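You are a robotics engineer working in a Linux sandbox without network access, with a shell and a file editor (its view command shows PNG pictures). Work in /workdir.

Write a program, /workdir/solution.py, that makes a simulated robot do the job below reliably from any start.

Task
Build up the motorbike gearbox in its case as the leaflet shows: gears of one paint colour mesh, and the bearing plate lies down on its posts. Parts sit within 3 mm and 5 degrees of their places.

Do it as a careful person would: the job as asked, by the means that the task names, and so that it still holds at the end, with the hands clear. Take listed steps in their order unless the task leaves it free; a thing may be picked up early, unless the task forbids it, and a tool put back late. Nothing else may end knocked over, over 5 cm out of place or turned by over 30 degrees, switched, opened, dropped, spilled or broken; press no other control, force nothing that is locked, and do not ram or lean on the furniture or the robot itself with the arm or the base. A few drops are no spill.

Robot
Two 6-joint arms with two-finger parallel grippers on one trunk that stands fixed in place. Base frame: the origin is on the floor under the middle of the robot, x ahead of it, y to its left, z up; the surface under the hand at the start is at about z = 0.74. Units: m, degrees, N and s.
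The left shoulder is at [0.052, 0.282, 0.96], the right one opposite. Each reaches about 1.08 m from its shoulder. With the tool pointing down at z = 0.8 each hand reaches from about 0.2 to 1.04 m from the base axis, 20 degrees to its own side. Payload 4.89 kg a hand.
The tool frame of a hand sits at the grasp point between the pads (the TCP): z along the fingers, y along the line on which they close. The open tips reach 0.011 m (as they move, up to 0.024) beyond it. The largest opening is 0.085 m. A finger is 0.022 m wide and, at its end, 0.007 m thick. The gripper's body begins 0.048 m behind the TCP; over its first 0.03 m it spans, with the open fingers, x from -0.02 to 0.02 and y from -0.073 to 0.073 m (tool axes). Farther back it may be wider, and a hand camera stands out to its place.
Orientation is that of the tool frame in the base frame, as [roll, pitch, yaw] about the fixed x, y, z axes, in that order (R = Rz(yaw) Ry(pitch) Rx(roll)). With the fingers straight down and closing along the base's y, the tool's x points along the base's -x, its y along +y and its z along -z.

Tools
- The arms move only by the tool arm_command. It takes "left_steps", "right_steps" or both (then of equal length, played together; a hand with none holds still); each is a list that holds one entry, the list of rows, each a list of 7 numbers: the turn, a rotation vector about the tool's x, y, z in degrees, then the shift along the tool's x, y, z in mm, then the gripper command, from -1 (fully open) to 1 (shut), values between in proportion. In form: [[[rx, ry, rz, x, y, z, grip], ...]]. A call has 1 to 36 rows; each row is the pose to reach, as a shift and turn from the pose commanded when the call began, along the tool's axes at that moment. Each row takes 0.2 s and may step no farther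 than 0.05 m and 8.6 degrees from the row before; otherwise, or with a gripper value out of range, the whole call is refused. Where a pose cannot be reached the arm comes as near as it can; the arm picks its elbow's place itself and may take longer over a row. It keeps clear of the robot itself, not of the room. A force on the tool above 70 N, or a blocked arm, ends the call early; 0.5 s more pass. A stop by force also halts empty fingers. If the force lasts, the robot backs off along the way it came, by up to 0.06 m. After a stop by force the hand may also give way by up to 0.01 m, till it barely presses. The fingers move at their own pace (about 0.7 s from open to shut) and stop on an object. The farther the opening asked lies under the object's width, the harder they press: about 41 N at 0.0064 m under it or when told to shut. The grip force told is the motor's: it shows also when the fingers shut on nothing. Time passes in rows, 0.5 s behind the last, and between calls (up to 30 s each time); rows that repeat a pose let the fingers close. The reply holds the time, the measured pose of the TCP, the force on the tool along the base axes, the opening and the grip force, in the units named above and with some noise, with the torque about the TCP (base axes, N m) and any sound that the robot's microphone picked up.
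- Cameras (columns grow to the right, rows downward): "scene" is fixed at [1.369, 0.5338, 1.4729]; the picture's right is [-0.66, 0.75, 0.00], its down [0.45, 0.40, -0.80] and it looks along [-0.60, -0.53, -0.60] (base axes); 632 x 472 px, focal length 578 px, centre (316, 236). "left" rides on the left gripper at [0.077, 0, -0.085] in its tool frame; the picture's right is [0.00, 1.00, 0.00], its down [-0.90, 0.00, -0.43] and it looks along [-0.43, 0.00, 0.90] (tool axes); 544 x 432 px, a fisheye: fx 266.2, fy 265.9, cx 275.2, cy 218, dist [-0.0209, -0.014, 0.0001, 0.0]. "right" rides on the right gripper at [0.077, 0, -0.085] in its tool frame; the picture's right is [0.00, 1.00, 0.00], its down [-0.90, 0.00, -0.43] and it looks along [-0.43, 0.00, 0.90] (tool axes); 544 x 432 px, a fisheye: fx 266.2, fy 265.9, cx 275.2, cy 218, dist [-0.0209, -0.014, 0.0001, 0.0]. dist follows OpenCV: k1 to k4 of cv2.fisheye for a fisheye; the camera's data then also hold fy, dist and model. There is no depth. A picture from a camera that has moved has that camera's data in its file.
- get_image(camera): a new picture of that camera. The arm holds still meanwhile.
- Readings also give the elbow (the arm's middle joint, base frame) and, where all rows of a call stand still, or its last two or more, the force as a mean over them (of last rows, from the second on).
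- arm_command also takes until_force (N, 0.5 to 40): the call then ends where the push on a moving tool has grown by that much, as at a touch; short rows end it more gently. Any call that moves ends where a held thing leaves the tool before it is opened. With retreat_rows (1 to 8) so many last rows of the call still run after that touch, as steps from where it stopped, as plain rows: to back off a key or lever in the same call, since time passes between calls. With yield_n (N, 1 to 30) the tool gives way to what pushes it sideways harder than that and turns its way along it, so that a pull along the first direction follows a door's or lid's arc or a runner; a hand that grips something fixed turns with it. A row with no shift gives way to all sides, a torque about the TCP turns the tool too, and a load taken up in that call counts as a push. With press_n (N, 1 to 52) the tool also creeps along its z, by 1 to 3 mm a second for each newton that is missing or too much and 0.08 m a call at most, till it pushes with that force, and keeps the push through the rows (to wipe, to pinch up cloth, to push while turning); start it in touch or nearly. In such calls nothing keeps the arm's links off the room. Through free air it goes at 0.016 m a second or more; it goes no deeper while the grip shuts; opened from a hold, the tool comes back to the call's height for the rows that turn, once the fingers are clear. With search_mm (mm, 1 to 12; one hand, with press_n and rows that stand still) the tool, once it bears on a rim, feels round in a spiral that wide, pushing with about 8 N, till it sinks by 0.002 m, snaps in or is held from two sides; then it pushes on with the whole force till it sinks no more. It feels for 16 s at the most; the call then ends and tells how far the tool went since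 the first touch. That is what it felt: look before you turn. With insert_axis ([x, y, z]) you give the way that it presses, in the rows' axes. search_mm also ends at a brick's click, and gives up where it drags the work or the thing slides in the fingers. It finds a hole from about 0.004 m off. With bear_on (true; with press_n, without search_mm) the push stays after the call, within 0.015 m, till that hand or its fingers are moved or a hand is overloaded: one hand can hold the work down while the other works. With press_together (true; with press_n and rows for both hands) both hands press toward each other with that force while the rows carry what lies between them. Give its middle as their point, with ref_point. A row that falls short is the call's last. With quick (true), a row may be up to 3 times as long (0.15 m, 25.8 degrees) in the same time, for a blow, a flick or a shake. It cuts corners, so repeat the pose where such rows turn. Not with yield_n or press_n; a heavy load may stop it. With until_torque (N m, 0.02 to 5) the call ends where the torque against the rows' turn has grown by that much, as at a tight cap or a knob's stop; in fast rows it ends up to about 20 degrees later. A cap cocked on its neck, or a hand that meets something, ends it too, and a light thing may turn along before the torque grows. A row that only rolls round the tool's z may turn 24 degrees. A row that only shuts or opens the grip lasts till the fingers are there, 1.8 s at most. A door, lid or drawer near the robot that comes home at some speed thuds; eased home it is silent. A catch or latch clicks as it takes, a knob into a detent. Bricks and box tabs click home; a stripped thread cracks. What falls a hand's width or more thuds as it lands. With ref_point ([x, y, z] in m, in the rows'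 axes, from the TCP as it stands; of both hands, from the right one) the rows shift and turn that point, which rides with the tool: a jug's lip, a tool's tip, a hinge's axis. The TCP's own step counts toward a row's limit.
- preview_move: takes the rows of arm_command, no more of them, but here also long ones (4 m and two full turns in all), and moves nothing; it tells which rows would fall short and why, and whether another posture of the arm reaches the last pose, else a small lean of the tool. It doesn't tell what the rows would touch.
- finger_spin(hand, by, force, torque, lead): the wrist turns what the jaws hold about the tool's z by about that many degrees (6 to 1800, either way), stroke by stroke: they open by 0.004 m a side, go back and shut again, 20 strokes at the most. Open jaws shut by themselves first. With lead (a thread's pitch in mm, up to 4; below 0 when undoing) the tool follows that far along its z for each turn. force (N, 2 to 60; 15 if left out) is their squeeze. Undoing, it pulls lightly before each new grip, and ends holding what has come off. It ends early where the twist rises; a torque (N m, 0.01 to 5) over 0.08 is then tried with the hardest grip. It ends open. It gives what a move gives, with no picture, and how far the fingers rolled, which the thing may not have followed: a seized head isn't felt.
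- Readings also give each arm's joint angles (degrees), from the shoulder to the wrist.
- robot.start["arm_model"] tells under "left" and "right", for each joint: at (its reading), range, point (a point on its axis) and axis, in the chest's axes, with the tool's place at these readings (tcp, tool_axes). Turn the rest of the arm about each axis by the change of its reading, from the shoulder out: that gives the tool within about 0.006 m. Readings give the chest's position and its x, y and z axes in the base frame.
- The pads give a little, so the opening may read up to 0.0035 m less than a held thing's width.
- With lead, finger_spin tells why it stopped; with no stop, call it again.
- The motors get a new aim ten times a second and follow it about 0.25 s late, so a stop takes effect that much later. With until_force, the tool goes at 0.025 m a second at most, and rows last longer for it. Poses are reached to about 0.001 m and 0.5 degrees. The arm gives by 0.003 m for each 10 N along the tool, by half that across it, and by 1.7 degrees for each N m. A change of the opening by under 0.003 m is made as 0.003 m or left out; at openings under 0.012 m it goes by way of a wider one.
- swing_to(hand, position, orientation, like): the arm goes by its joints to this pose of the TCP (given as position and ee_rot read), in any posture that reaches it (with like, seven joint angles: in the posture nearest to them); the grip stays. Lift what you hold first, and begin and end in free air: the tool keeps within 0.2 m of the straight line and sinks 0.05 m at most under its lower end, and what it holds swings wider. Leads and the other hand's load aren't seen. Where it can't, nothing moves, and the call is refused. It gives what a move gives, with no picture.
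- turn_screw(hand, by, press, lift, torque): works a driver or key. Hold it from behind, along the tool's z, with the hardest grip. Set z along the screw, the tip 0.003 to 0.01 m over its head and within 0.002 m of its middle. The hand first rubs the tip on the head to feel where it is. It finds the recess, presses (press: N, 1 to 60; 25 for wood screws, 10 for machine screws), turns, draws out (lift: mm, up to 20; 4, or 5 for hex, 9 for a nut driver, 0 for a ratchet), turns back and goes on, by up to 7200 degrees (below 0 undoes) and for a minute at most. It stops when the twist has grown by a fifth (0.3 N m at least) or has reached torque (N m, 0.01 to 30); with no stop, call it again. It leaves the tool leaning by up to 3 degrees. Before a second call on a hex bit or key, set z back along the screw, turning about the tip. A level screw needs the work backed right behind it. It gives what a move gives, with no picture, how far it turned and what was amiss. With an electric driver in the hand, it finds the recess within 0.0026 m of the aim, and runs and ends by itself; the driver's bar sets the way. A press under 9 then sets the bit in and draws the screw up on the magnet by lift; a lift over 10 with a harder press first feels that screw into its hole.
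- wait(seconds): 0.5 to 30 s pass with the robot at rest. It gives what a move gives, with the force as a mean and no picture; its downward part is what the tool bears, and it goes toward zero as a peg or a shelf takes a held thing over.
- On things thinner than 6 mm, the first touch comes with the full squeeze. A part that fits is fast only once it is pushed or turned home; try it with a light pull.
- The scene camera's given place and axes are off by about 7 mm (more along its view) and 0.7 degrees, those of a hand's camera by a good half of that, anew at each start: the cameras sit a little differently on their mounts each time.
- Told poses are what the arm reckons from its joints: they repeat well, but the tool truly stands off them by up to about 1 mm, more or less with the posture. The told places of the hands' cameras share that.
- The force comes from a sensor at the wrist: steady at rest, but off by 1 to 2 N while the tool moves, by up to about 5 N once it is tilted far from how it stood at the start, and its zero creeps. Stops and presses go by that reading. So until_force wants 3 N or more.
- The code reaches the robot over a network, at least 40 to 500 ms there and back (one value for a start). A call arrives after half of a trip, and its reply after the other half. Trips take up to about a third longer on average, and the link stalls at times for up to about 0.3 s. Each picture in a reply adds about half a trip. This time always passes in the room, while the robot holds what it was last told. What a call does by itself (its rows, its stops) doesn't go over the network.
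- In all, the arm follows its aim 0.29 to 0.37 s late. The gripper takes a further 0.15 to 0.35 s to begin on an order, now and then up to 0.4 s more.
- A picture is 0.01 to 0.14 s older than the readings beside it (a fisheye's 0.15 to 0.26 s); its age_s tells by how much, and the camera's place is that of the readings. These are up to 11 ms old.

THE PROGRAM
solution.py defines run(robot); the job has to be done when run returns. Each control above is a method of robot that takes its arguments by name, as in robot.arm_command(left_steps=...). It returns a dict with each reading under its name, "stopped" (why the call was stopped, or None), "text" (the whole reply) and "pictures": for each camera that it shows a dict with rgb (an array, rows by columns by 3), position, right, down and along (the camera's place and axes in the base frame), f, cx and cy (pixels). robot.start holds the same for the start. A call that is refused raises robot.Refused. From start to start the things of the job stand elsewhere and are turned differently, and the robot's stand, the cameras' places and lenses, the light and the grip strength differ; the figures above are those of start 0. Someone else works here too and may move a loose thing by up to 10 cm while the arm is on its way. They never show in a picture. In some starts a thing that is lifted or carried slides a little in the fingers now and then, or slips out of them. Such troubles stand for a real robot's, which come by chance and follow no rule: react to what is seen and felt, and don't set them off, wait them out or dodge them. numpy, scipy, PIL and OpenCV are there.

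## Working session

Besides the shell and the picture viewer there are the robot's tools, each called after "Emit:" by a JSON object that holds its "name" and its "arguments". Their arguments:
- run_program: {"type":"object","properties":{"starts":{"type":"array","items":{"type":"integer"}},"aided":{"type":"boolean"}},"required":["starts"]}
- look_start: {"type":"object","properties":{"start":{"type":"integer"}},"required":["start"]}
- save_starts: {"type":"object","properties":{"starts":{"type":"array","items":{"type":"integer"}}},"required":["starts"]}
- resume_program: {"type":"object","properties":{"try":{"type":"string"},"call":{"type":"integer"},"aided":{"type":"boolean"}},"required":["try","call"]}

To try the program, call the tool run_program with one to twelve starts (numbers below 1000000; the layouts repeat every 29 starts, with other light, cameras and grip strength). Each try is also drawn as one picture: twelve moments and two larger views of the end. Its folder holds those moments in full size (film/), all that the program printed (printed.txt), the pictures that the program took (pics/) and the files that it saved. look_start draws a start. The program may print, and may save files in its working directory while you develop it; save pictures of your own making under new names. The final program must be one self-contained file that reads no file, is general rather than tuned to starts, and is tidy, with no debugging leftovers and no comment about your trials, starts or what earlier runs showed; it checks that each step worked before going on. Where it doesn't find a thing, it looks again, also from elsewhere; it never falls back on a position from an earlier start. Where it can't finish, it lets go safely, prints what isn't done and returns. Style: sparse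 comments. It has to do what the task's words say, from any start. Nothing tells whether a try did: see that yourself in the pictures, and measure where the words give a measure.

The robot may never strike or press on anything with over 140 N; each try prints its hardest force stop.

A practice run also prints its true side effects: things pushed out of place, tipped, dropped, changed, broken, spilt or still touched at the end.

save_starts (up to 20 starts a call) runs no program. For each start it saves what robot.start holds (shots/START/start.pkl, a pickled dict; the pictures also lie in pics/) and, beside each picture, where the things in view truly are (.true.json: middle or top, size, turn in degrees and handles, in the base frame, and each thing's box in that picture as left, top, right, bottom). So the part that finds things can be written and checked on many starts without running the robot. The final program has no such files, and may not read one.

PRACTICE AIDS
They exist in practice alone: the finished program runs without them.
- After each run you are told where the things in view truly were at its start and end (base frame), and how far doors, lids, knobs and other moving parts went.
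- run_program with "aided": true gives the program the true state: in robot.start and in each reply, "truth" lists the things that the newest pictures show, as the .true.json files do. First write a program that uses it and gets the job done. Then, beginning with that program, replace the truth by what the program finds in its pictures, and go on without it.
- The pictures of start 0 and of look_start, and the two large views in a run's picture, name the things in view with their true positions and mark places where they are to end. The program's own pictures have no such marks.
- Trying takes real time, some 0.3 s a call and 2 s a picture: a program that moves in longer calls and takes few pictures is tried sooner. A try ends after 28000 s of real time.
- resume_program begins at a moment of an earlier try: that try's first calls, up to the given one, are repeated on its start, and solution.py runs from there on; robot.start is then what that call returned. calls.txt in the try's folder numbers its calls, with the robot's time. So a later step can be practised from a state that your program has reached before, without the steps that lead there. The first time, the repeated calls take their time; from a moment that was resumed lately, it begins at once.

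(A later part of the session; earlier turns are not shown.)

```bash
cd /workdir && cat src/p4_parts.py
```

```text
def best_views(views, points):
    """The nearest of the pictures that show these points, and not from too low."""
    middle = points.mean(0)
    views = [v for v in views if v.read(points, 'clear').mean() > 0.9 and unit(v.place - middle)[2] > 0.45]
    views.sort(key=lambda v: v.grain(middle))
    return [v for v in views[:5] if v.grain(middle) < 1.5 * views[0].grain(middle)]


def cylinder(radius, low, high):
    return np.vstack([around(12) * radius + z * UP for z in (low, high)])


class Part:
    """A loose part. Its axis points from its foot to its head; hole and seat tell where the foot goes."""
    bite, offsets, push, teeth, paint, least_likeness = 3.5 * MM, (), 12, 0, 'steel', (0.5, 0.3)
    lying = long = tight = False

    def __init__(self, name, hole, seat, width, height):
        self.name, self.hole = name, hole
        self.seat, self.width, self.height = TABLE + seat * MM, width * MM, height * MM
        self.centre, self.axis, self.last_seen = None, UP, None
        self.sure = self.askew = self.let_go = self.stuck = self.fitted = False
        self.mouth, self.hints, self.misleads, self.takers = SHAFT_TOP, [], [], []

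    def sightings(self, chart, case, vacant):
        """(likeness, centre, axis) of all that looks like this part in a vacant place, the best first."""
        found = [self.examine(chart.views, *guess) for guess in self.guesses(chart, case, vacant)]
        found = [(like * ramp(apart(centre, case.middle), 1.0, 0.35), centre, axis) for like, centre, axis in found]
        return sorted((f for f in found if f[0] > 0.25), key=lambda f: -f[0])

    def inspect(self, views):
        """(likeness, centre, axis) from close by."""
        return self.examine(views, self.centre, self.axis)

    def axis_in(self, case):
        return UP

    def place_in(self, case):
        """Where its centre belongs."""
        return at_height(case.holes[self.hole], self.seat + self.height / 2)

    def tilt(self, yaw):
        """How far it is tipped toward a yaw."""
        return np.degrees(np.arctan2(self.axis @ heading(yaw), self.axis[2]))

    def rested(self, centre, axis):
        """Its centre and axis once it has come to rest on the bench."""
        return at_height(centre, TABLE + self.height / 2), UP

    def top(self):
        return self.balls()[:, 2:].sum(1).max()

    def block(self):
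        return block(self.centre, self.centre, self.width / 2, self.top())

    def pieces(self):
        """The corners of its convex pieces, its axis upright."""
        return np.array([cylinder(self.width / 2 - 0.5 * MM, -self.height / 2, self.height / 2)])

    def turns(self):
        """Rotation vectors for some of the ways in which it may have fallen."""
        return np.vstack([np.zeros(3), around(8) * np.pi / 4, around(16)[:8] * np.pi / 2])

    def yaws(self, step):
        return np.arange(0, 360, step)

    def pinches(self, leans, offsets, step=10):
        yaw, lean, offset = patch(self.yaws(step), leans, offsets).T
        point = self.centre + (self.bite - self.height / 2) * UP
        return pinch(point + heading(yaw) * offset[:, None], yaw, lean, self.width, 7 * MM * np.clip(lean / 20, -1, 1))

    def grasps(self):
        """Groups of poses in which the pads close on it, the handiest first."""
        yield self.pinches(0, 0)
        for lean in range(0, 55, 5):
            yield self.pinches((lean, -lean), (0, *self.offsets))
        for short in (3, 6, 8):
            yield self.pinches(np.arange(35, 56, 2.5), -short * MM, 2.5)

    def snatches(self, floor):
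        """For taking it however it has fallen: (its width between the pads, poses, how awkward each is)."""
        corners = self.pieces().reshape(-1, 3) @ frame(self.axis)
        length = np.ptp(corners @ self.axis) if self.long else 0.025
        lean, offset, depth = patch(np.arange(-45, 46, 15), np.linspace(-0.2, 0.2, 5), (3 * MM, 10 * MM)).T
        for yaw in bearing(self.axis) + np.arange(0, 360, 15):
            points = self.centre + np.outer(offset * length, self.axis if self.long else heading(yaw))
            points[:, 2] = np.maximum(points[:, 2] - depth, TABLE + floor + 2 * MM)
            width, crosswise = np.ptp(corners @ heading(yaw + 90)), abs(self.axis @ heading(yaw + 90))
            if width < OPEN - SPREAD:
                yield (width, pinch(points, yaw, lean, width, 9 * MM * np.clip(lean / 20, -1, 1)),
                       abs(lean) / 45 + 5 * abs(offset) + 3 * crosswise + (depth < 5 * MM))

    def seatings(self, hold, case):
        """Poses in which it sits in its place, the handiest first."""
        yaws = case.angle + np.array([0, 180, 10, 190, -10, 170] if abs(hold.upright_lean) < 2 else [])
        return hold.poses(self.place_in(case), yaws, 0)

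    def slide(self, view, centre, axis):
        """How far from this centre it shows in the fingers."""
        return np.zeros(3)

    def touches(self):
        """Over which holes the finger tips bear on it once it is fitted, and at which opening."""
        return [(self.hole, 0.0)]


class Ring(Part):
    """A gear or a collar, known by its bore, its colour and how far out that reaches."""

    def __init__(self, name, hole, seat, width, height, paint, painted, teeth):
        super().__init__(name, hole, seat, width, height)
        self.paint, self.painted, self.teeth = paint, painted * MM, teeth

    def guesses(self, chart, case, vacant):
        paint, bench = chart.mean(0.012, self.paint, 'bench')
        terms = [(paint, around(36) * (self.painted - 2 * MM), 1.0), (paint, around(36) * (self.painted + 3 * MM), -0.7),
                 (bench, around(36) * (self.width / 2 + 8 * MM), 0.3)]
        score, turn = chart.sweep(terms)
        return [(place + (self.height / 2 + case.floors(place)[0]) * UP, UP)
                for _, place, _ in chart.peaks(score * vacant, turn, 0.55, 0.012)[:6]]

    def balls(self):
        rim = around(12) @ frame(self.axis) * (self.width - self.height) / 2
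        return np.c_[self.centre + rim, np.full(12, self.height / 2)]

    def slide(self, view, centre, axis):
        top = centre + self.height / 2 * UP
        bore = find_hole(view, top, BORE, 8 * MM)
        return np.zeros(3) if bore is None else bore - top

    def touches(self):
        return [(self.hole, 0.018)]

    def by_bore(self, views, top):
        matches, offsets = zip(*(hole_map(v, top, BORE, 5 * MM) for v in views))
        return top + offsets[0].reshape(-1, 3)[sum(matches).argmax()]

    def by_outline(self, views, top):
        spokes, radii = around(36), self.width / 2 + np.arange(-3, 6, 0.25) * MM
        for _ in range(6):
            rim = top - self.height / 2 * UP + spokes[:, None] * radii[:, None]
            hues = np.array([-np.diff(np.log(v.colour(rim) + 4)[..., 1:])[..., 0] for v in views])
            hues -= np.median(hues[..., -4:], (1, 2), keepdims=True)
            inside = ramp(hues / np.maximum(np.median(hues.max(2), 1), 0.1)[:, None, None], 0.2, 0.6)
            reach = np.maximum.accumulate(inside[..., ::-1], 2).sum(2).mean(0) * 0.25 * MM
            top = top + 2 * np.clip(reach - np.median(reach), -2 * MM, 2 * MM) @ spokes / len(spokes)
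        return top

    def examine(self, views, centre, axis):
        top, spokes = centre + self.height / 2 * UP, around(36)
        views = best_views(views, top + spokes * self.width / 2)
        if not views:
            return 0, centre, axis
        top = self.by_bore(views, top) if self.teeth else self.by_outline(views, top)
        bores = [trace_ring(v, top, BORE) for v in views]
        top = np.median([c for c, radius, scatter in bores if abs(radius - BORE) < MM and scatter < 0.3 * MM] or [top], 0)
        radii = np.arange(8 * MM, self.width / 2 + 8 * MM, 0.25 * MM)
        layers = np.array([v.read(top + spokes[:, None] * radii[:, None], self.paint, 'bench', 'green') for v in views])
        paint, bench, green = layers.mean((0, 2))
        edge = np.argmax(np.append(paint[4:-1] < 0.5 * paint[:8].max(), True)) + 4
        excess = radii[edge] - self.painted
        if self.paint == 'blue' and bench[-1] > 0.9:
            excess = (excess + radii[np.argmax(bench > 0.5)] - self.width / 2) / 2
        likeness = np.exp(-(excess / (1.3 * MM + 0.03 * self.painted)) ** 2) * ramp(bench[-1] + green[-1], 0.15, 0.5)
        likeness *= ramp(paint[max(edge - 12, 2)] - paint[min(edge + 16, len(radii) - 1)], 0.35, 0.65)
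        if self.paint == 'yellow' and self.painted < 15 * MM:
            toothless = [ramp(v.read(top + spokes * 14.2 * MM, 'plain').mean(), 0.05, 0.015) for v in views]
            brassy = [max(v.brassy(top + spokes * 9.7 * MM), 0.6 * (v.grain(top) < 0.7 * MM)) for v in views]
            brass = np.mean(np.multiply(toothless, brassy))
            likeness *= 1 - 0.75 * (brass if self.teeth else 1 - brass)
        return likeness, top - self.height / 2 * UP, UP


class Rod(Part):
    """A shaft, the drum or a dowel: round steps (length, width), known by their outline and shade."""

    def __init__(self, name, hole, seat, steps, width, bite, shade):
        super().__init__(name, hole, seat, width, sum(length for length, _ in steps))
        self.levels = np.cumsum([0] + [length for length, _ in steps]) * MM - self.height / 2
        self.radii, self.shade = np.array([0] + [across / 2 for _, across in steps] + [0]) * MM, shade
        self.bite, self.mouth, self.long = bite * MM, TABLE + HOLE_TOP[hole], len(steps) > 1
        self.least_likeness = (0.36, 0.31) if self.long else (0.46, 0.46)
        if not self.long:
            self.offsets, self.push, self.tight = (6 * MM, -6 * MM), 50, True

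    @property
    def lying(self):
        return self.axis[2] < UPRIGHT

    def rested(self, centre, axis):
        if axis[2] > UPRIGHT:
            return super().rested(centre, axis)
        return at_height(centre, TABLE + self.width / 4 + self.radii.max() / 2), heading(bearing(axis))

    def block(self):
        ends = self.line(self.centre, self.axis, -0.45, 0.45)
        return block(ends[0], ends[-1], self.width / 2, self.top())

    def balls(self):
        along = np.linspace(-1, 1, 13) * (self.height / 2 - self.radii[1])
        radii = np.minimum(self.radii[np.searchsorted(self.levels, along)], self.height / 2 - abs(along))
        return np.c_[self.centre + np.outer(along, self.axis), radii]

    def pieces(self):
        return np.array([cylinder(*step) for step in zip(self.radii[1:], self.levels, self.levels[1:])])

    def grasps(self):
        """A lying one is taken with the hand leaning over its head, so that a quarter turn stands it up."""
        if not self.lying:
            yield from super().grasps()
            return
        head, way, _ = patch([1] if self.long else [1, -1], [1, -1]).T
        points = self.centre + np.outer(head, self.axis) * 7 * MM - UP * min(self.width / 2 - 1.5 * MM, 10 * MM)
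        for lean in (55, 50, 60, 45, 40, 35, 65, 0, 10, 20, 30):
            yield pinch(points, bearing(np.outer(-head * way, self.axis)), way * lean, self.width, way * 11 * MM * min(lean / 20, 1))

    def seatings(self, hold, case):
        if not self.long:
            return super().seatings(hold, case)
        turns = sorted(np.arange(0, 360, 15), key=lambda turn: abs(wrap(turn, 180)))
        return hold.poses(self.place_in(case), case.angle + np.array(turns), hold.upright_lean)

    def guesses(self, chart, case, vacant):
        tip, both, standing, lying = self.radii[1], np.array([-1, 1]), [], []
        vacant = vacant * (ndimage.uniform_filter(chart.mean(0.012, 'plain', 'bench')[1], int(0.06 / chart.step)) > 0.15)
        cuts = ((0.101, 'plain'), (0.101, 'steel')) if self.long else ((0.012, 'steel'), (0.024, 'steel'))
        cut = np.mean([chart.mean(*c)[0] for c in cuts], 0)
        score, turn = chart.sweep([(cut, around(12) * tip / 2, 1), (cut, around(36) * (tip + 5 * MM), -1)])
        score *= 1 + ndimage.maximum_filter(chart.mean(0.006, 'green')[0], int(0.02 / chart.step))
        for _, place, _ in chart.peaks(score * vacant, turn, 0.15, 0.008)[:80]:
            floors = (0.0, 6 * MM) if 'shaft' in self.name else case.floors(place)
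            standing += [(place + (self.height / 2 + floor) * UP, UP) for floor in floors]
        steel, = chart.mean(0.015 if self.width > 0.02 else 0.006, 'steel')
        along = np.outer(both, self.height / 2 - np.arange(3, 13) * MM).ravel()
        score, turn = chart.sweep([(steel, patch(along, both * tip / 2), 1), (steel, patch(along, both * (tip + 4 * MM)), -0.7),
                                   (steel, patch(both * (self.height / 2 + 4 * MM), 0), -0.3)], np.arange(0, 180, 5))
        for _, place, angle in chart.peaks(score * vacant, turn, 0.4, 0.012)[:10]:
            centre, axis = self.rested(place, heading(angle))
            lying.append((centre + case.floors(place)[0] * UP, axis))
        guesses = []
        for group, count in ((standing, 8), (lying, 3)):
            guesses += sorted(group, key=lambda g: -self.likeness(chart.views, *g, 2 * MM))[:count]
        return guesses + [(centre, -axis) for centre, axis in guesses if not axis[2] and self.long]

    def inspect(self, views):
        axes = [self.axis, -self.axis][:1 + self.long] if self.lying else [UP]
        found = [self.examine(views, self.centre, axis) for axis in axes]
        if 'shaft' in self.name and not self.lying and found[0][0] < self.least_likeness[0]:
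            leaning = [self.examine(views, self.centre, axis) for axis in unit(UP + 0.1 * around(8))]
            found += [(0.85 * likeness, centre, axis) for likeness, centre, axis in leaning]
        return max(found, key=lambda f: f[0])

    def line(self, centre, axis, start, end):
        return centre + np.outer(np.linspace(start, end, 13) * self.height, axis)

    def likeness(self, views, centre, axis, play=0.0):
        views = best_views(views, self.line(centre, axis, -0.5, 0.5))
        if not views:
            return 0
        shifts, found = np.unique(patch([-play, 0, play], [-play, 0, play]), axis=0), []
        ends = centre + np.outer([1] if axis[2] else [1, -1], axis) * (self.height / 2 - 7 * MM * (1 - axis[2]))
        beside = np.outer([1, -1], np.cross(axis, UP)) * 11 * MM
        for view in views:
            rim, out = self.outline(view, centre, axis)
            strength = edge_strength(view, rim, out, shifts).max()
            if not self.long:
                bench, green = np.mean(view.read(rim + 4 * MM * out, 'bench', 'green'), 1)
                strength *= ramp(bench + green, 0.15, 0.6) * (1 + 0.7 * green)
            steel = view.read(ends[:, None] + around(8) * 2.5 * MM, 'steel').mean(1)
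            steel *= 1 - view.read(ends[:, None] + beside, 'steel').mean(1) * (1 - axis[2])
            light, bare = view.read(self.line(centre, axis, -0.3, 0.3), 'light', 'bench')
            if self.width < 0.02 and not axis[2]:
                strength *= ramp(bare.mean(), 0.55, 0.25)
            found.append((strength, steel.min(), np.median(light) - 0.4 * (1 - axis[2])))
        strength, steel, shade = np.median(found, 0)
        return strength * ramp(steel, 0.15, 0.6) * np.interp(shade, self.shade, (0, 1, 1, 0))

    def outline(self, view, centre, axis):
        """Points of the outline as this camera sees it, and the way out at each."""
        sight = centre - view.place
        side = unit(np.cross(axis, sight) + 1e-9)
        away, arc, rows = np.cross(side, axis), heading(np.linspace(20, 160, 7))[:, :2], []
        for k, level in enumerate(self.levels):
            radius, end = self.radii[k:k + 2].max(), np.sign(self.radii[k] - self.radii[k + 1]) * axis
            if abs(self.radii[k] - self.radii[k + 1]) > 2 * MM:
                far = away * -np.sign((sight + level * axis) @ end)
                rows += [(level * axis + radius * out, np.cross(axis, out), out + end) for out in arc @ (side, far)]
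            if k:
                back = min(self.radii[k] / (sight @ away), 0.7)
                flanks = [way * np.sqrt(1 - back ** 2) * side - back * away for way in (1, -1)]
                count = int(np.sqrt((level - self.levels[k - 1]) / MM)) + 2
                rows += [(t * axis + self.radii[k] * out, axis, out)
                         for t in np.linspace(self.levels[k - 1], level, count)[1:-1] for out in flanks]
        points, along, out = np.array(rows).swapaxes(0, 1)
        normal = unit(np.cross(along, points + sight))
        return centre + points, normal * np.sign((normal * out).sum(1, keepdims=True))

    def align(self, views, centre, axis, ways, reach, swivel):
        """Shifts it along two ways, and swivels it between them, till its outline lies on the pictures' edges."""
        grid = patch(np.linspace(-1, 1, 9), np.linspace(-1, 1, 9))[:, :2] @ ways
        for scale in (1, 0.35, 0.12):
            trials = []
            for angle in np.unique(np.linspace(-1, 1, 7) * swivel * scale):
                trial, shifts = Rotation.from_rotvec(np.cross(*ways) * angle, degrees=True).apply(axis), grid * reach * scale
                edge = np.mean([edge_strength(v, *self.outline(v, centre, trial), shifts) for v in views], 0)
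                trials.append((edge.max(), centre + shifts[edge.argmax()], trial))
            strength, centre, axis = max(trials, key=lambda t: t[0])
        return strength, centre, axis

    def examine(self, views, centre, axis):
        views = best_views(views, self.line(centre, axis, -0.5, 0.5))
        if views:
            _, centre, axis = self.align(views, centre, axis, heading([0, 90]), 4 * MM, 0 if axis[2] else 8)
        return self.likeness(views, centre, axis), centre, axis


def edge_strength(view, points, out, shifts):
    """For each shift of an outline, how much the colours on its two sides differ (0 to 1)."""
    insets = np.array([0.6, 1.6])[:, None, None, None] * max(view.grain(points[0]), 0.8 * MM)
    points = points + shifts[:, None]
    inner, outer = np.log(view.colour(np.array([points - insets * out, points + insets * out])) + 12)
    clear = view.read(points[len(shifts) // 2], 'clear')
    return (np.tanh(np.linalg.norm(inner - outer, axis=-1) / 0.6) * clear).mean(0).sum(1) / (clear.sum() + 0.1)


class Plate(Part):
    """The bearing plate; its axis runs along the row of its holes."""
    bite, offsets, push, long = 2.5 * MM, (0.02, -0.02, 0.04, -0.04), 20, True

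    def place_in(self, case):
        return at_height(case.middle, self.seat + self.height / 2)

    def axis_in(self, case):
        return heading(case.angle)

    def tilt(self, yaw):
        return wrap(super().tilt(yaw) - 90, 180)

    def rested(self, centre, axis):
        return at_height(centre, TABLE + self.height / 2), heading(bearing(axis))

    def block(self):
        ends = self.holes(self.centre, self.axis)
        return block(ends[0], ends[-1], 0.022, self.top())

    def balls(self):
        grid = patch(0, (-0.015, 0, 0.015), np.linspace(-0.091, 0.091, 16)) @ frame(self.axis)
        return np.c_[self.centre + grid, np.full(len(grid), self.height / 2)]

    def pieces(self):
        return np.array([patch((-0.005, 0.005), (-0.02, 0.02), (z, z + 0.048)) for z in np.arange(-2, 2) * 0.048])

    def turns(self):
        return Rotation.from_euler('yz', patch(90, np.arange(0, 180, 10))[:, :2], degrees=True).as_rotvec()

    def yaws(self, step):
        return bearing(self.axis) + np.array([0, 180])

    def seatings(self, hold, case):
        yaws = [hold.pose[3] + case.angle - hold.angle] if abs(hold.upright_lean) < 2 else []
        return hold.poses(self.place_in(case), yaws, 0)

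    def slide(self, view, centre, axis):
        holes = self.holes(centre, axis)
        found = [find_hole(view, hole, radius, 8 * MM) for hole, radius in zip(holes, HOLE_RADIUS)]
        return np.median([f - hole for f, hole in zip(found, holes) if f is not None] or [np.zeros(3)], 0)

    def touches(self):
        return [(0, 0.018), (4, 0.018)]

    def holes(self, centre, axis):
        return centre + np.outer(HOLE_ROW, axis) + self.height / 2 * UP

    def guesses(self, chart, case, vacant):
        plain, bench = chart.mean(0.012, 'plain', 'bench')
        along, across = np.linspace(-0.09, 0.09, 30), np.linspace(-0.015, 0.015, 6)
        terms = [(plain, patch(along, [-0.016, 0.016]), 0.3), (bench, patch(along, [-0.026, 0.026]), 0.3),
                 (plain, patch([-0.093, 0.093], across), 0.2), (bench, patch([-0.101, 0.101], across), 0.2)]
        score, turn = chart.sweep(terms, np.arange(0, 180, 3))
        peaks = chart.peaks(score * vacant, turn, 0.6, 0.05)[:3]
        return [(place + self.height / 2 * UP, way * heading(angle)) for _, place, angle in peaks for way in (1, -1)]

    def examine(self, views, centre, axis, reach=6 * MM):
        rows, places = [], []
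        for row, hole, radius in zip(HOLE_ROW, self.holes(centre, axis), HOLE_RADIUS):
            found = [find_hole(v, hole, radius, reach) for v in best_views(views, hole + around(8) * radius)]
            found = [f for f in found if f is not None]
            if found:
                rows.append(row)
                places.append(np.median(found, 0))
        if len(rows) < 3:
            return 0, centre, axis
        axis = unit(np.polyfit(rows, places, 1)[0] * (1, 1, 0))
        middles = np.array(places) - np.outer(rows, axis)
        scatter = apart(middles, middles.mean(0)).max()
        return len(rows) / 5 * ramp(scatter, 3 * MM, MM), at_height(middles.mean(0), centre[2]), axis


def parts_in_order():
    shaft = [(20, 11), (3, 19), (58, 13.4), (17, 11)]
    parts = [Rod('input shaft', 2, 12, shaft, 13.4, 52, (-1.25, -1.0, 0.2, 0.4)),
             Rod('output shaft', 3, 12, shaft, 13.4, 52, (-4, -3, -1.2, -0.95))]
    pairs = [('white', 'plain', (3, 59, 28.3, 33), (2, 28, 13.0, 15)), ('yellow', 'yellow', (3, 54, 20.5, 30), (2, 34, 12.5, 18)),
             ('red', 'red', (3, 49, 17.5, 27), (2, 39, 13.7, 21)), ('blue', 'blue', (2, 45.5, 16.9, 25), (3, 42, 15.3, 23))]
    for level, (colour, paint, *gears) in enumerate(pairs):
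        parts += [Ring(f'{colour} {"input" if hole == 2 else "output"} gear', hole, 36.5 + 12 * level, width, 12, paint, painted, teeth)
                  for hole, width, painted, teeth in gears]
    parts += [Ring('thrust collar', hole, 84.3, 24, 10, 'yellow', 11.8, 0) for hole in (2, 3)]
    parts += [Rod('case dowel', hole, 84, [(26, 10)], 10, 16, (-4, -3, -0.85, -0.6)) for hole in (0, 4)]
    parts += [Rod('selector drum', 1, 12, [(22, 11), (60, 29.5), (16, 11)], 29.5, 68, (-1.8, -1.4, 0.1, 0.4))]
    return parts + [Plate('bearing plate', None, 96, 40, 10)]
```

```bash
cd /workdir && cat src/p3_chart.py src/p5_room.py src/p5b_fall.py
```

```text
class Chart:
    """A grid on the bench, onto which several pictures are laid at chosen heights."""

    def __init__(self, views, low, high, step):
        self.views, self.step, self.known = views, step, {}
        x, y = np.meshgrid(*(np.arange(low[k], high[k], step) for k in (0, 1)), indexing='ij')
        self.points = np.float32(np.stack([x, y, np.full_like(x, TABLE)], -1))

    def stack(self, height, *layers):
        """For 'clear' and each layer, its values by picture and cell."""
        seen = np.array([view.read(self.points + height * UP, 'clear', *layers) for view in self.views])
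        seen[:, 1:] *= seen[:, :1]
        return seen.swapaxes(0, 1)

    def mean(self, height, *layers):
        if (height, layers) not in self.known:
            points = self.points + height * UP
            sums = np.zeros((len(layers) + 1, *points.shape[:2]))
            for view in self.views:
                clear, *values = view.read(points, 'clear', *layers)
                weight = clear / ((points - view.place) ** 2).sum(-1) ** 2
                sums += [weight] + [weight * value for value in values]
            self.known[height, layers] = sums[1:] / (sums[0] + 0.3)
        return self.known[height, layers]

    def sweep(self, terms, angles=(0,)):
        """Best score of a turning pattern, and its turn. terms: (map, points of the pattern, weight)."""
        reach = int(max(apart(points, (0, 0)).max() for _, points, _ in terms) / self.step) + 2
        best, turn = np.full(self.points.shape[:2], -9.0), np.zeros(self.points.shape[:2])
        for angle in angles:
            score = 0
            for values, points, weight in terms:
                cells = np.int32(np.round(turned(points, angle)[:, :2] / self.step)) + reach
                kernel = np.zeros((2 * reach + 1,) * 2, np.float32)
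                np.add.at(kernel, tuple(cells.T), weight / len(points))
                score = score + cv2.filter2D(np.float32(values), -1, kernel, borderType=cv2.BORDER_CONSTANT)
            turn[score > best] = angle
            best = np.maximum(best, score)
        return best, turn

    def peaks(self, score, turn, least, spacing):
        """(score, place, turn) of the local bests, the best first."""
        size = int(spacing / self.step) * 2 + 1
        cells = map(tuple, np.argwhere((score > least) & (score == ndimage.maximum_filter(score, size))))
        return sorted(((score[c], np.float64(self.points[c]), turn[c]) for c in cells), key=lambda p: -p[0])


def patch(xs, ys, zs=0.0):
    return np.stack(np.meshgrid(xs, ys, zs), -1).reshape(-1, 3)


def turned(points, angle):
    return points @ np.array([heading(angle), heading(angle + 90), UP])


def climb(score, start, steps):
    """The nearest best of a score, sought in steps of about this size."""
    simplex = np.vstack([np.zeros(len(steps)), np.eye(len(steps))])
    found = minimize(lambda x: -score(start + x * steps), simplex[0], method='Nelder-Mead',
                     options={'initial_simplex': simplex, 'xatol': 0.03, 'fatol': 1e-3})
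    return start + found.x * steps, -found.fun


def leaflet_fit(views, stand, inset):
    """How well the edges of a leaflet's stand (x, y, facing) show as paper against the bench."""
    t, edges = np.linspace(0.05, 0.95, 12)[:, None], []
    for side in heading([90, -90]):
        end = LEAFLET_HALF * side
        edges += [(end + t * LEAFLET_TOP, side), (end + t * LEAFLET_HEEL, side), (end * t, heading(0)),
                  (end * t + LEAFLET_TOP, unit(LEAFLET_TOP)), (end * t + LEAFLET_HEEL, heading(180))]
    inner, outer = (turned(np.vstack([p + way * inset * out for p, out in edges]), stand[2]) + at_height(stand, TABLE)
                    for way in (-1, 1))
    shown = sum(np.prod(v.read(inner, 'paper', 'clear') + v.read(outer, 'bench', 'clear'), 0) for v in views)
    return np.sqrt(shown + 0.1).mean() - np.sqrt(0.1)


def find_leaflets(views, work):
    """The leaflets on their stands, which face the work."""
    chart = Chart(views, (0.1, -1.15), (1.4, 1.15), 0.01)
    across, depth, terms = np.arange(-0.2, 0.201, 0.01), np.arange(-0.18, 0, 0.01), []
    for height in (0.0, 0.08, 0.16, 0.24):
        clear, bench, paper = chart.stack(height, 'bench', 'paper')
        free, x = bench.max(0), height * LEAFLET_TOP[0] / LEAFLET_TOP[2]
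        solid = paper.sum(0) / (clear.sum(0) + 0.2) - free
        if height:
            terms += [(solid, patch([x], across), 0.25), (free, patch([x + 0.02], across), 0.1)]
        else:
            terms += [(solid, patch(depth, [-0.2, 0.2]), 0.5), (solid, patch([-0.185, -0.01], across), 0.5),
                      (free, patch(depth, [-0.225, 0.225]), 0.5), (free, patch([-0.21, 0.015], across), 0.5)]
    stands = []
    for _, place, facing in chart.peaks(*chart.sweep(terms, np.arange(-180, 180, 3)), 1.45, 0.12):
        stand = np.array([*place[:2], facing])
        if (work - place) @ heading(facing) < LEAFLET_HEEL[0] / 2:
            stand += (*turned(LEAFLET_HEEL, facing)[:2], 180)
        if all(apart(stand, other) > 0.38 for other in stands):
            for inset in (0.012, 0.003):
                stand, fit = climb(lambda s: leaflet_fit(views, s, inset), stand, np.array([1, 1, 200]) * inset)
            if fit > 0.3:
                stands.append(stand)
    return stands


def hole_map(view, centre, radius, reach, step=0.5 * MM):
    """How much each place within reach looks like a dark hole in a level face, and the places' offsets."""
    cells, rim = int(reach / step), int((radius + 2 * MM) / step)
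    line = np.arange(-cells - rim, cells + rim + 1) * step
    offsets = patch(line, line).reshape(len(line), len(line), 3)
    distance = apart(offsets[cells:-cells, cells:-cells], (0, 0))
    pattern, mask = np.float32(np.clip((distance - radius) / MM, -1, 1)), np.float32(distance < radius + 2 * MM)
    match = cv2.matchTemplate(view.read(centre + offsets, 'grey'), pattern, cv2.TM_CCOEFF_NORMED, mask=mask)
    offsets = offsets[rim:-rim, rim:-rim]
    return np.clip(np.nan_to_num(match), 0, 1) * view.read(centre + offsets, 'clear'), offsets


def trace_ring(view, centre, radius, face=1, band=1.6 * MM):
    """Follows the round edge of a level face that lies outside (1) or inside (-1) it: centre, radius, scatter."""
    spokes, t = around(48), np.arange(-band, band * 1.01, band / 16)
    basis, weight = np.c_[spokes[:, :2], np.ones(48)], np.ones(48)
    for _ in range(3):
        points = centre + spokes[:, None] * (radius + face * t)[:, None]
        colour, clear = view.colour(points), view.read(points, 'clear').min(1) + 1e-3
        unlike = np.linalg.norm(colour - np.median(colour[:, -5:], (0, 1)), axis=-1)
        fall = -ndimage.gaussian_filter1d(unlike, 3, order=1, mode='nearest')
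        fall = np.maximum(fall - 0.5 * fall.max(1, keepdims=True), 0) + 1e-9
        edge = face * (fall * t).sum(1) / fall.sum(1)
        for _ in range(5):
            fit = np.linalg.lstsq(basis * (weight * clear)[:, None], edge * weight * clear, rcond=None)[0]
            miss = edge - basis @ fit
            weight = 1 / np.hypot(1, miss / (0.15 * MM))
        centre, radius = centre + (fit[0], fit[1], 0), radius + fit[2]
    return centre, radius, np.median(abs(miss)) + (clear.mean() < 0.6)


def find_hole(view, centre, radius, reach):
    match, offsets = hole_map(view, centre, radius, reach)
    best = np.unravel_index(match.argmax(), match.shape)
    if match[best] > 0.7:
        centre, found, scatter = trace_ring(view, centre + offsets[best], radius)
        if scatter < 0.22 * MM and abs(found - radius) < 1.2 * MM:
            return centre
    return None


class Case:
    """The case, by its five holes: post, drum's bearing, input bearing, output bearing, post."""

    def __init__(self, middle, angle):
        self.middle, self.angle = at_height(middle, TABLE), angle
        self.holes = self.place(np.c_[HOLE_ROW, np.zeros(5), HOLE_TOP])

    def place(self, points):
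        return self.middle + turned(np.array(points), self.angle)

    def local(self, points):
        return turned(points - self.middle, -self.angle)

    def holds(self, points):
        return (abs(self.local(points)[..., :2] - (0.004, 0)) < (0.104, 0.052)).all(-1)

    def floors(self, point):
        """The heights over the bench at which something may stand there."""
        beyond = (abs(self.local(point)[:2] - (0.004, 0)) - (0.112, 0.066)).max()
        return [12 * MM] if self.holds(point) else [6 * MM] * int(beyond < 0.004) + [0.0] * int(beyond > -0.002)

    def blocks(self):
        blocks = [block(hole, hole, radius * MM, hole[2]) for hole, radius in zip(self.holes, (10, 17, 17, 17, 10))]
        for half, top in (((0.101, 0.049, 0), 0.026), ((0.11, 0.064, 0), 0.006)):
            corners = self.place(np.sign(heading([45, 135, 225, 315])) * half + (0.004, 0, 0))
            blocks += [block(corners[k - 1], corners[k], 2 * MM, TABLE + top) for k in range(4)]
        return blocks

    def match(self, view, reach):
        """How well the holes show together in a picture, and how far from where they should."""
        maps = [hole_map(view, hole, radius, reach) for hole, radius in zip(self.holes, HOLE_RADIUS)]
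        match = sum(cv2.blur(ndimage.maximum_filter(m, 9), (5, 5)) ** 2 for m, _ in maps)
        best = np.unravel_index(match.argmax(), match.shape)
        return match[best], maps[0][1][best]


def find_case(views):
    chart = Chart(views, (0.25, -0.7), (1.2, 0.7), 0.004)
    green, grey, free = *chart.mean(0.006, 'green'), *chart.mean(0.02, 'plain'), chart.stack(0, 'bench')[1].max(0)
    along, across = np.arange(-0.096, 0.097, 0.004), np.arange(-0.04, 0.041, 0.004)
    terms = [(green, patch(along, [-0.057, -0.053, 0.053, 0.057]), 1.0), (grey, patch(along[1:-1], across), 0.5),
             (free, np.r_[patch(along, [-0.068, 0.068]), patch([-0.108, 0.108], across)], 0.5),
             (free, np.r_[patch(along, [-0.052, 0.052]), patch([-0.092, 0.092], across)], -0.5)]
    found = []
    for _, place, angle in chart.peaks(*chart.sweep(terms, np.arange(0, 180, 2)), 0.8, 0.1)[:2]:
        for case in (Case(place, angle), Case(place, angle + 180)):
            matches, shifts = zip(*sorted((case.match(view, 0.028) for view in views), key=lambda m: -m[0])[:3])
            found.append((np.mean(matches), Case(place + np.median(shifts, 0), case.angle)))
    match, case = max(found, key=lambda f: f[0], default=(0, None))
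    return case if match > 2.6 else None


def calibrate(views, case, mount):
    """Finds one camera's mount together with the case, from the holes as that camera shows them."""
    state, count = np.r_[mount, case.middle[:2] / MM, case.angle, 0], 0
    leeway = np.array([4, 4, 4, 0.5, 0.5, 0.5, 1e4, 1e4, 1e4, 0.5])

    def holes(state):
        for view in views:
            view.remount(state[:6])
        return Case(state[6:8] * MM, state[8]).holes + state[9] * MM * UP

    def misses(state):
        where = holes(state)
        off = [(view.pixel(where[k]) - pixel) / 0.3 for view, k, pixel in seen]
        return np.concatenate(off + [state / leeway])

    for reach in (0.025, 0.004):
        where, seen = holes(state), []
        for view in views:
            match, shift = Case(state[6:8] * MM, state[8]).match(view, reach)
            for k in range(5 if match > 1.8 else 0):
                centre = find_hole(view, where[k] + shift, HOLE_RADIUS[k], 0.003)
                if centre is not None and unit(view.place - centre)[2] > 0.7:
                    seen.append((view, k, view.pixel(centre)))
        fit = least_squares(misses, state, loss='soft_l1')
        state, count = fit.x, int((abs(fit.fun[:-10]) < 3).sum()) // 2
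    holes(state)
    return state[:6], Case(state[6:8] * MM, state[8]), count


def block(start, end, radius, top):
    """Something solid up to a height, within a radius of a level line."""
    return np.array([*start[:2], *end[:2], radius, top])


def from_line(points, start, end):
    run, offset = end - start, points - start
    share = np.clip((offset * run).sum(-1) / ((run * run).sum(-1) + 1e-12), 0, 1)
    return np.linalg.norm(offset - share[..., None] * run, axis=-1)


def covered(points, blocks, margin):
    inside = np.zeros(points.shape[:-1], bool)
    for b in blocks:
        inside |= from_line(points[..., :2], b[:2], b[2:4]) < b[4] + margin
    return inside


class Clutter:
    """Whatever else stands about: the places, level by level, through which no picture shows the bench."""
    LEVELS = np.array([0.0, 0.015, 0.03, 0.06, 0.1, 0.15])

    def __init__(self, chart, case):
        self.chart, solid = chart, []
        for height in self.LEVELS[:-1]:
            clear, bench, green = chart.stack(height, 'bench', 'green')
            solid.append((clear.sum(0) > 2.5) & ((bench + green).max(0) < 0.5))
        self.solid = np.logical_and.accumulate(solid) & ~ndimage.binary_dilation(case.holds(chart.points), iterations=5)
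        self.forget([])

    def forget(self, blocks):
        self.solid &= ~covered(self.chart.points, blocks, 0.01)
        self.solid[:, 0, 0] = True
        self.reach = np.array([ndimage.distance_transform_edt(~level) - 1 for level in self.solid]) * self.chart.step

    def distance(self, points):
        cells = np.int32(np.round((points[:, :2] - self.chart.points[0, 0, :2]) / self.chart.step))
        inside = np.clip(cells, 0, np.subtract(self.solid.shape[1:], 1))
        level = self.reach[:, inside[:, 0], inside[:, 1]] + apart(cells, inside) * self.chart.step
        return np.hypot(np.maximum(level, 0), np.maximum(points[:, 2] - TABLE - self.LEVELS[1:, None], 0)).min(0)


class Room:
    """What stands on the bench, and the ways past it."""

    def __init__(self, leaflets, blocks, clutter):
        self.leaflets, self.blocks, self.clutter = leaflets, blocks, clutter

    def ways_out(self, hand, part, poses, gap):
        """From poses that hold a part: up till it is free, then back along the fingers; and the room on each way."""
        tops = [b[5] - part.centre[2] + part.height / 2 for b in self.blocks if covered(part.centre, [b], 0)]
        poses = hand.unwound(poses)
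        lifted = shifted(poses, (max(tops, default=0) + 8 * MM) * UP)
        ways = np.stack([poses, lifted, backed(lifted, 0.03)], 1)
        return ways, self.clearance(hand, ways.reshape(-1, 5), gap).reshape(-1, 3).min(1)

    def distance(self, centres, radii):
        """How far each ball is from all that stands about; far ones count as 0.04 m."""
        radii = np.broadcast_to(radii, centres.shape[:-1])
        free = np.full(radii.shape, 0.04)
        top, heel = LEAFLET_TOP[::2], LEAFLET_HEEL[::2]
        for stand in self.leaflets:
            q = turned(centres - at_height(stand, TABLE), -stand[2])
            near = (abs(q[..., 1]) < 0.32) & (abs(q[..., 0] + 0.1) < 0.21) & (q[..., 2] < 0.37)
            x, y, z = q[near].T
            side = np.minimum(from_line(np.c_[x, z], np.zeros(2), top), from_line(np.c_[x, z], heel, top))
            side[(x < z / top[1] * top[0]) & (x > heel[0] + z / top[1] * (top[0] - heel[0]))] = 0
            gap = np.hypot(side, np.maximum(abs(y) - LEAFLET_HALF, 0)) - radii[near] - 5 * MM
            free[near] = np.minimum(free[near], gap)
        low = centres[..., 2] - radii < TABLE + 0.18
        points, reach, least = centres[low], radii[low], free[low]
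        if self.clutter:
            least = np.minimum(least, self.clutter.distance(points) - reach)
        for b in self.blocks:
            span = apart(b[:2], b[2:4]) / 2 + b[4] + 0.04
            near = (points[:, 2] - reach < b[5] + 0.04) & (abs(points[:, 0] - (b[0] + b[2]) / 2) - reach < span)
            near &= abs(points[:, 1] - (b[1] + b[3]) / 2) - reach < span
            if near.any():
                level, above = from_line(points[near, :2], b[:2], b[2:4]) - b[4], points[near, 2] - b[5]
                gap = np.where((level > 0) & (above > 0), np.hypot(level, above), np.maximum(level, above))
                least[near] = np.minimum(least[near], gap - reach[near])
        free[low] = least
        return free

    def clearance(self, hand, poses, gap, load=(), slack=0):
        """The least room round arm, hand and load in each pose; negative also where it can't be reached."""
        reached, arm, arm_radii = hand.shape(poses, slack)
        balls, poses = np.vstack([hand_balls(gap), *load]), poses[reached]
        centres = np.concatenate([poses[:, None, :3] + balls[:, :3] @ tool_axes(poses).swapaxes(1, 2), arm[reached]], 1)
        radii = np.r_[balls[:, 3], arm_radii]
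        over_bench = centres[..., 2] - radii - TABLE
        over_bench[:, :24] = over_bench[:, len(balls) - len(load):len(balls)] = 1
        room = np.full(len(reached), -1.0)
        room[reached] = np.minimum(self.distance(centres, radii), over_bench).min(1)
        return room

    def route(self, hand, start, goal, gap, load=()):
        """Poses to pass on straight lines, the goal last; None if no way is found."""
        ends, random = np.array([start, goal]), np.random.default_rng(0)
        tight = self.clearance(hand, ends, gap, load, 1)
        drawn_in = make_pose(ends[:, :3] - 0.15 * unit(ends[:, :3] - hand.base) + 0.05 * UP, ends[:, 3])

        def length(a, b):
            return np.linalg.norm((a - b) * (1, 1, 1, 0.001, 0.002), axis=-1)

        def roomy(poses):
            needed = (np.maximum(tight, -0.01) - 1.5 * MM + 0.1 * length(poses[:, None], ends)).min(1)
            return self.clearance(hand, poses, gap, load, 1) > np.minimum(needed, margin)

        for count, margin in ((40, 0.022), (150, 0.014), (300, 0.006)):
            nodes = start + np.clip(random.uniform(-0.6, 1.6, (count, 1)), 0, 1) * (goal - start)
            nodes += random.normal(size=(count, 5)) * (0.15, 0.15, 0, 20, 25) * random.random((count, 1)) ** 2
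            nodes[:, 2] += random.random(count) * (TABLE + 0.42 - nodes[:, 2])
            nodes = np.vstack([shifted(ends, 0.04 * UP), shifted(ends, 0.1 * UP), backed(ends, 0.06), drawn_in, nodes])
            nodes = np.vstack([ends, nodes[roomy(nodes)]])
            queue, done = [(0.0, 0.0, [0])], set()
            for _ in range(12 * count):
                while queue and queue[0][2][-1] in done:
                    heapq.heappop(queue)
                if not queue:
                    break
                _, cost, path = heapq.heappop(queue)
                if len(path) > 1 and not roomy(between(*nodes[path[-2:]], 0.012, 5.0)).all():
                    continue
                if path[-1] == 1:
                    return list(nodes[path[1:]])
                done.add(path[-1])
                costs = cost + length(nodes, nodes[path[-1]]) + 0.05
                for k, guess in enumerate(costs + 1.3 * length(nodes, goal)):
                    if k not in done:
                        heapq.heappush(queue, (guess, costs[k], path + [k]))
        return None


def fill_hull(image, pixels, value):
    cv2.fillConvexPoly(image, cv2.convexHull(np.int32(pixels * 16)), value, shift=4)


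def ray_heights(view, blocks):
    """For each pixel, the height at which its ray meets one of the blocks."""
    heights = np.zeros_like(view.layers['grey'])
    for z, b in itertools.product(TABLE + np.arange(2, 112, 2) * MM, blocks):
        if z < b[5] + MM:
            rims = view.pixel([at_height(p, z) + around(12) * b[4] for p in np.linspace(b[:2], b[2:4], 5)])
            for k in range(4):
                fill_hull(heights, np.vstack(rims[k:k + 2]), z)
    return heights


class Change:
    """What pictures show that earlier ones from the same poses did not, apart from the parts that are known."""

    def __init__(self, pairs, case, fixed, known):
        self.views, self.case = [view for view, _ in pairs], case
        for view, earlier in pairs:
            pixels = np.dstack(np.indices(view.layers['grey'].shape)[::-1])
            points = view.place + view.ray(pixels) * (view.place[2] - TABLE)
            clear = view.layers['clear'] * earlier.read(points, 'clear') > 250
            step = np.subtract(*(np.log(cv2.GaussianBlur(v.colour(points), (0, 0), 0.8) + 12) for v in (view, earlier)))
            step -= np.median(step[clear], 0)
            step = cv2.medianBlur(abs(step.mean(2) + 0.1) - 0.1 + 3 * step.std(2), 3)
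            new = ramp(step / np.clip(ndimage.maximum_filter(cv2.blur(step, (5, 5)), 13), 0.5, 1.4), 0.15, 0.45)
            bench = np.maximum(view.layers['bench'], view.layers['green']) / 255 * ~case.holds(view.onto(pixels, TABLE))
            clear &= ndimage.maximum_filter(ray_heights(view, known), 5) == 0
            gain = (new * (1 - bench) - (1 - new) * (1 + bench)) * clear
            view.layers.update(gain=np.float32(gain), hidden=ray_heights(view, fixed))

    def blobs(self, size):
        """Where several pictures agree on something new, the plainest first."""
        chart = Chart(self.views, self.case.middle - 0.45, self.case.middle + 0.45, 4 * MM)
        levels, votes = np.arange(6, 125, 8) * MM, []
        for height in levels:
            _, gain, hidden = chart.stack(height, 'gain', 'hidden')
            votes.append(ndimage.gaussian_filter(np.maximum((gain * (hidden < TABLE + height)).sum(0) - 1, 0), size / 0.016))
        peaks = chart.peaks(np.max(votes, 0), levels[np.argmax(votes, 0)], 0.2, size)
        return [place + height * UP for _, place, height in peaks]

    @staticmethod
    def gains(views, pieces, grow=0):
        """The gain of each pixel that shows these pieces, or of those in a band round them."""
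        gains = [[]]
        for view in views:
            pixels = view.pixel(pieces)
            low, high = np.int32(np.maximum([pixels.min((0, 1)) - 5, pixels.max((0, 1)) + 6], 0))
            gain, hidden = (view.layers[name][low[1]:high[1], low[0]:high[0]] for name in ('gain', 'hidden'))
            if gain.size:
                mask = np.zeros(gain.shape, np.uint8)
                for piece in pixels:
                    fill_hull(mask, piece - low, 1)
                if grow:
                    mask = cv2.dilate(mask, None, iterations=grow) - cv2.dilate(mask, None)
                gains.append(gain[(mask > 0) & (gain != 0) & (hidden < pieces[..., 2].mean() + 2 * MM)])
        return np.concatenate(gains)

    def fit(self, part, centre):
        """(likeness, centre, axis) of the part laid over what is new at a place."""
        shape, floor = part.pieces(), TABLE + self.case.floors(centre)[-1]
        views = [view for view in self.views if view.read(centre + around(8) * 0.01, 'gain').any()]
        views = sorted(views, key=lambda view: view.grain(centre))[:8]

        def posed(state):
            pieces = state[:3] + shape @ Rotation.from_rotvec(state[3:]).as_matrix().T
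            return pieces, max(floor - pieces[..., 2].min(), 0)

        def score(state):
            pieces, sunk = posed(state)
            return self.gains(views, pieces).sum() - 10 * (sunk / MM) ** 2

        steps = np.r_[np.full(3, 5 * MM), np.full(3, 0.25)]
        starts = [np.r_[centre + posed(np.r_[centre, turn])[1] * UP, turn] for turn in part.turns()]
        state = max((climb(score, start, steps) for start in starts), key=lambda found: found[1])[0]
        state = climb(score, state, steps)[0]
        inside, outside = (self.gains(views, posed(state)[0], grow) > 0 for grow in (0, 4))
        axis = Rotation.from_rotvec(state[3:]).apply(UP)
        likeness = inside.sum() / (inside.size + 50) - outside.sum() / (outside.size + 1)
        body = np.linspace(state[:3], posed(state)[0].reshape(-1, 3), 5)[2:4]
        paint = max([view.read(body, part.paint).mean() for view in views], default=0)
        return likeness * ramp(paint, 0.1, 0.3), state[:3], axis * np.sign(axis[2])
```

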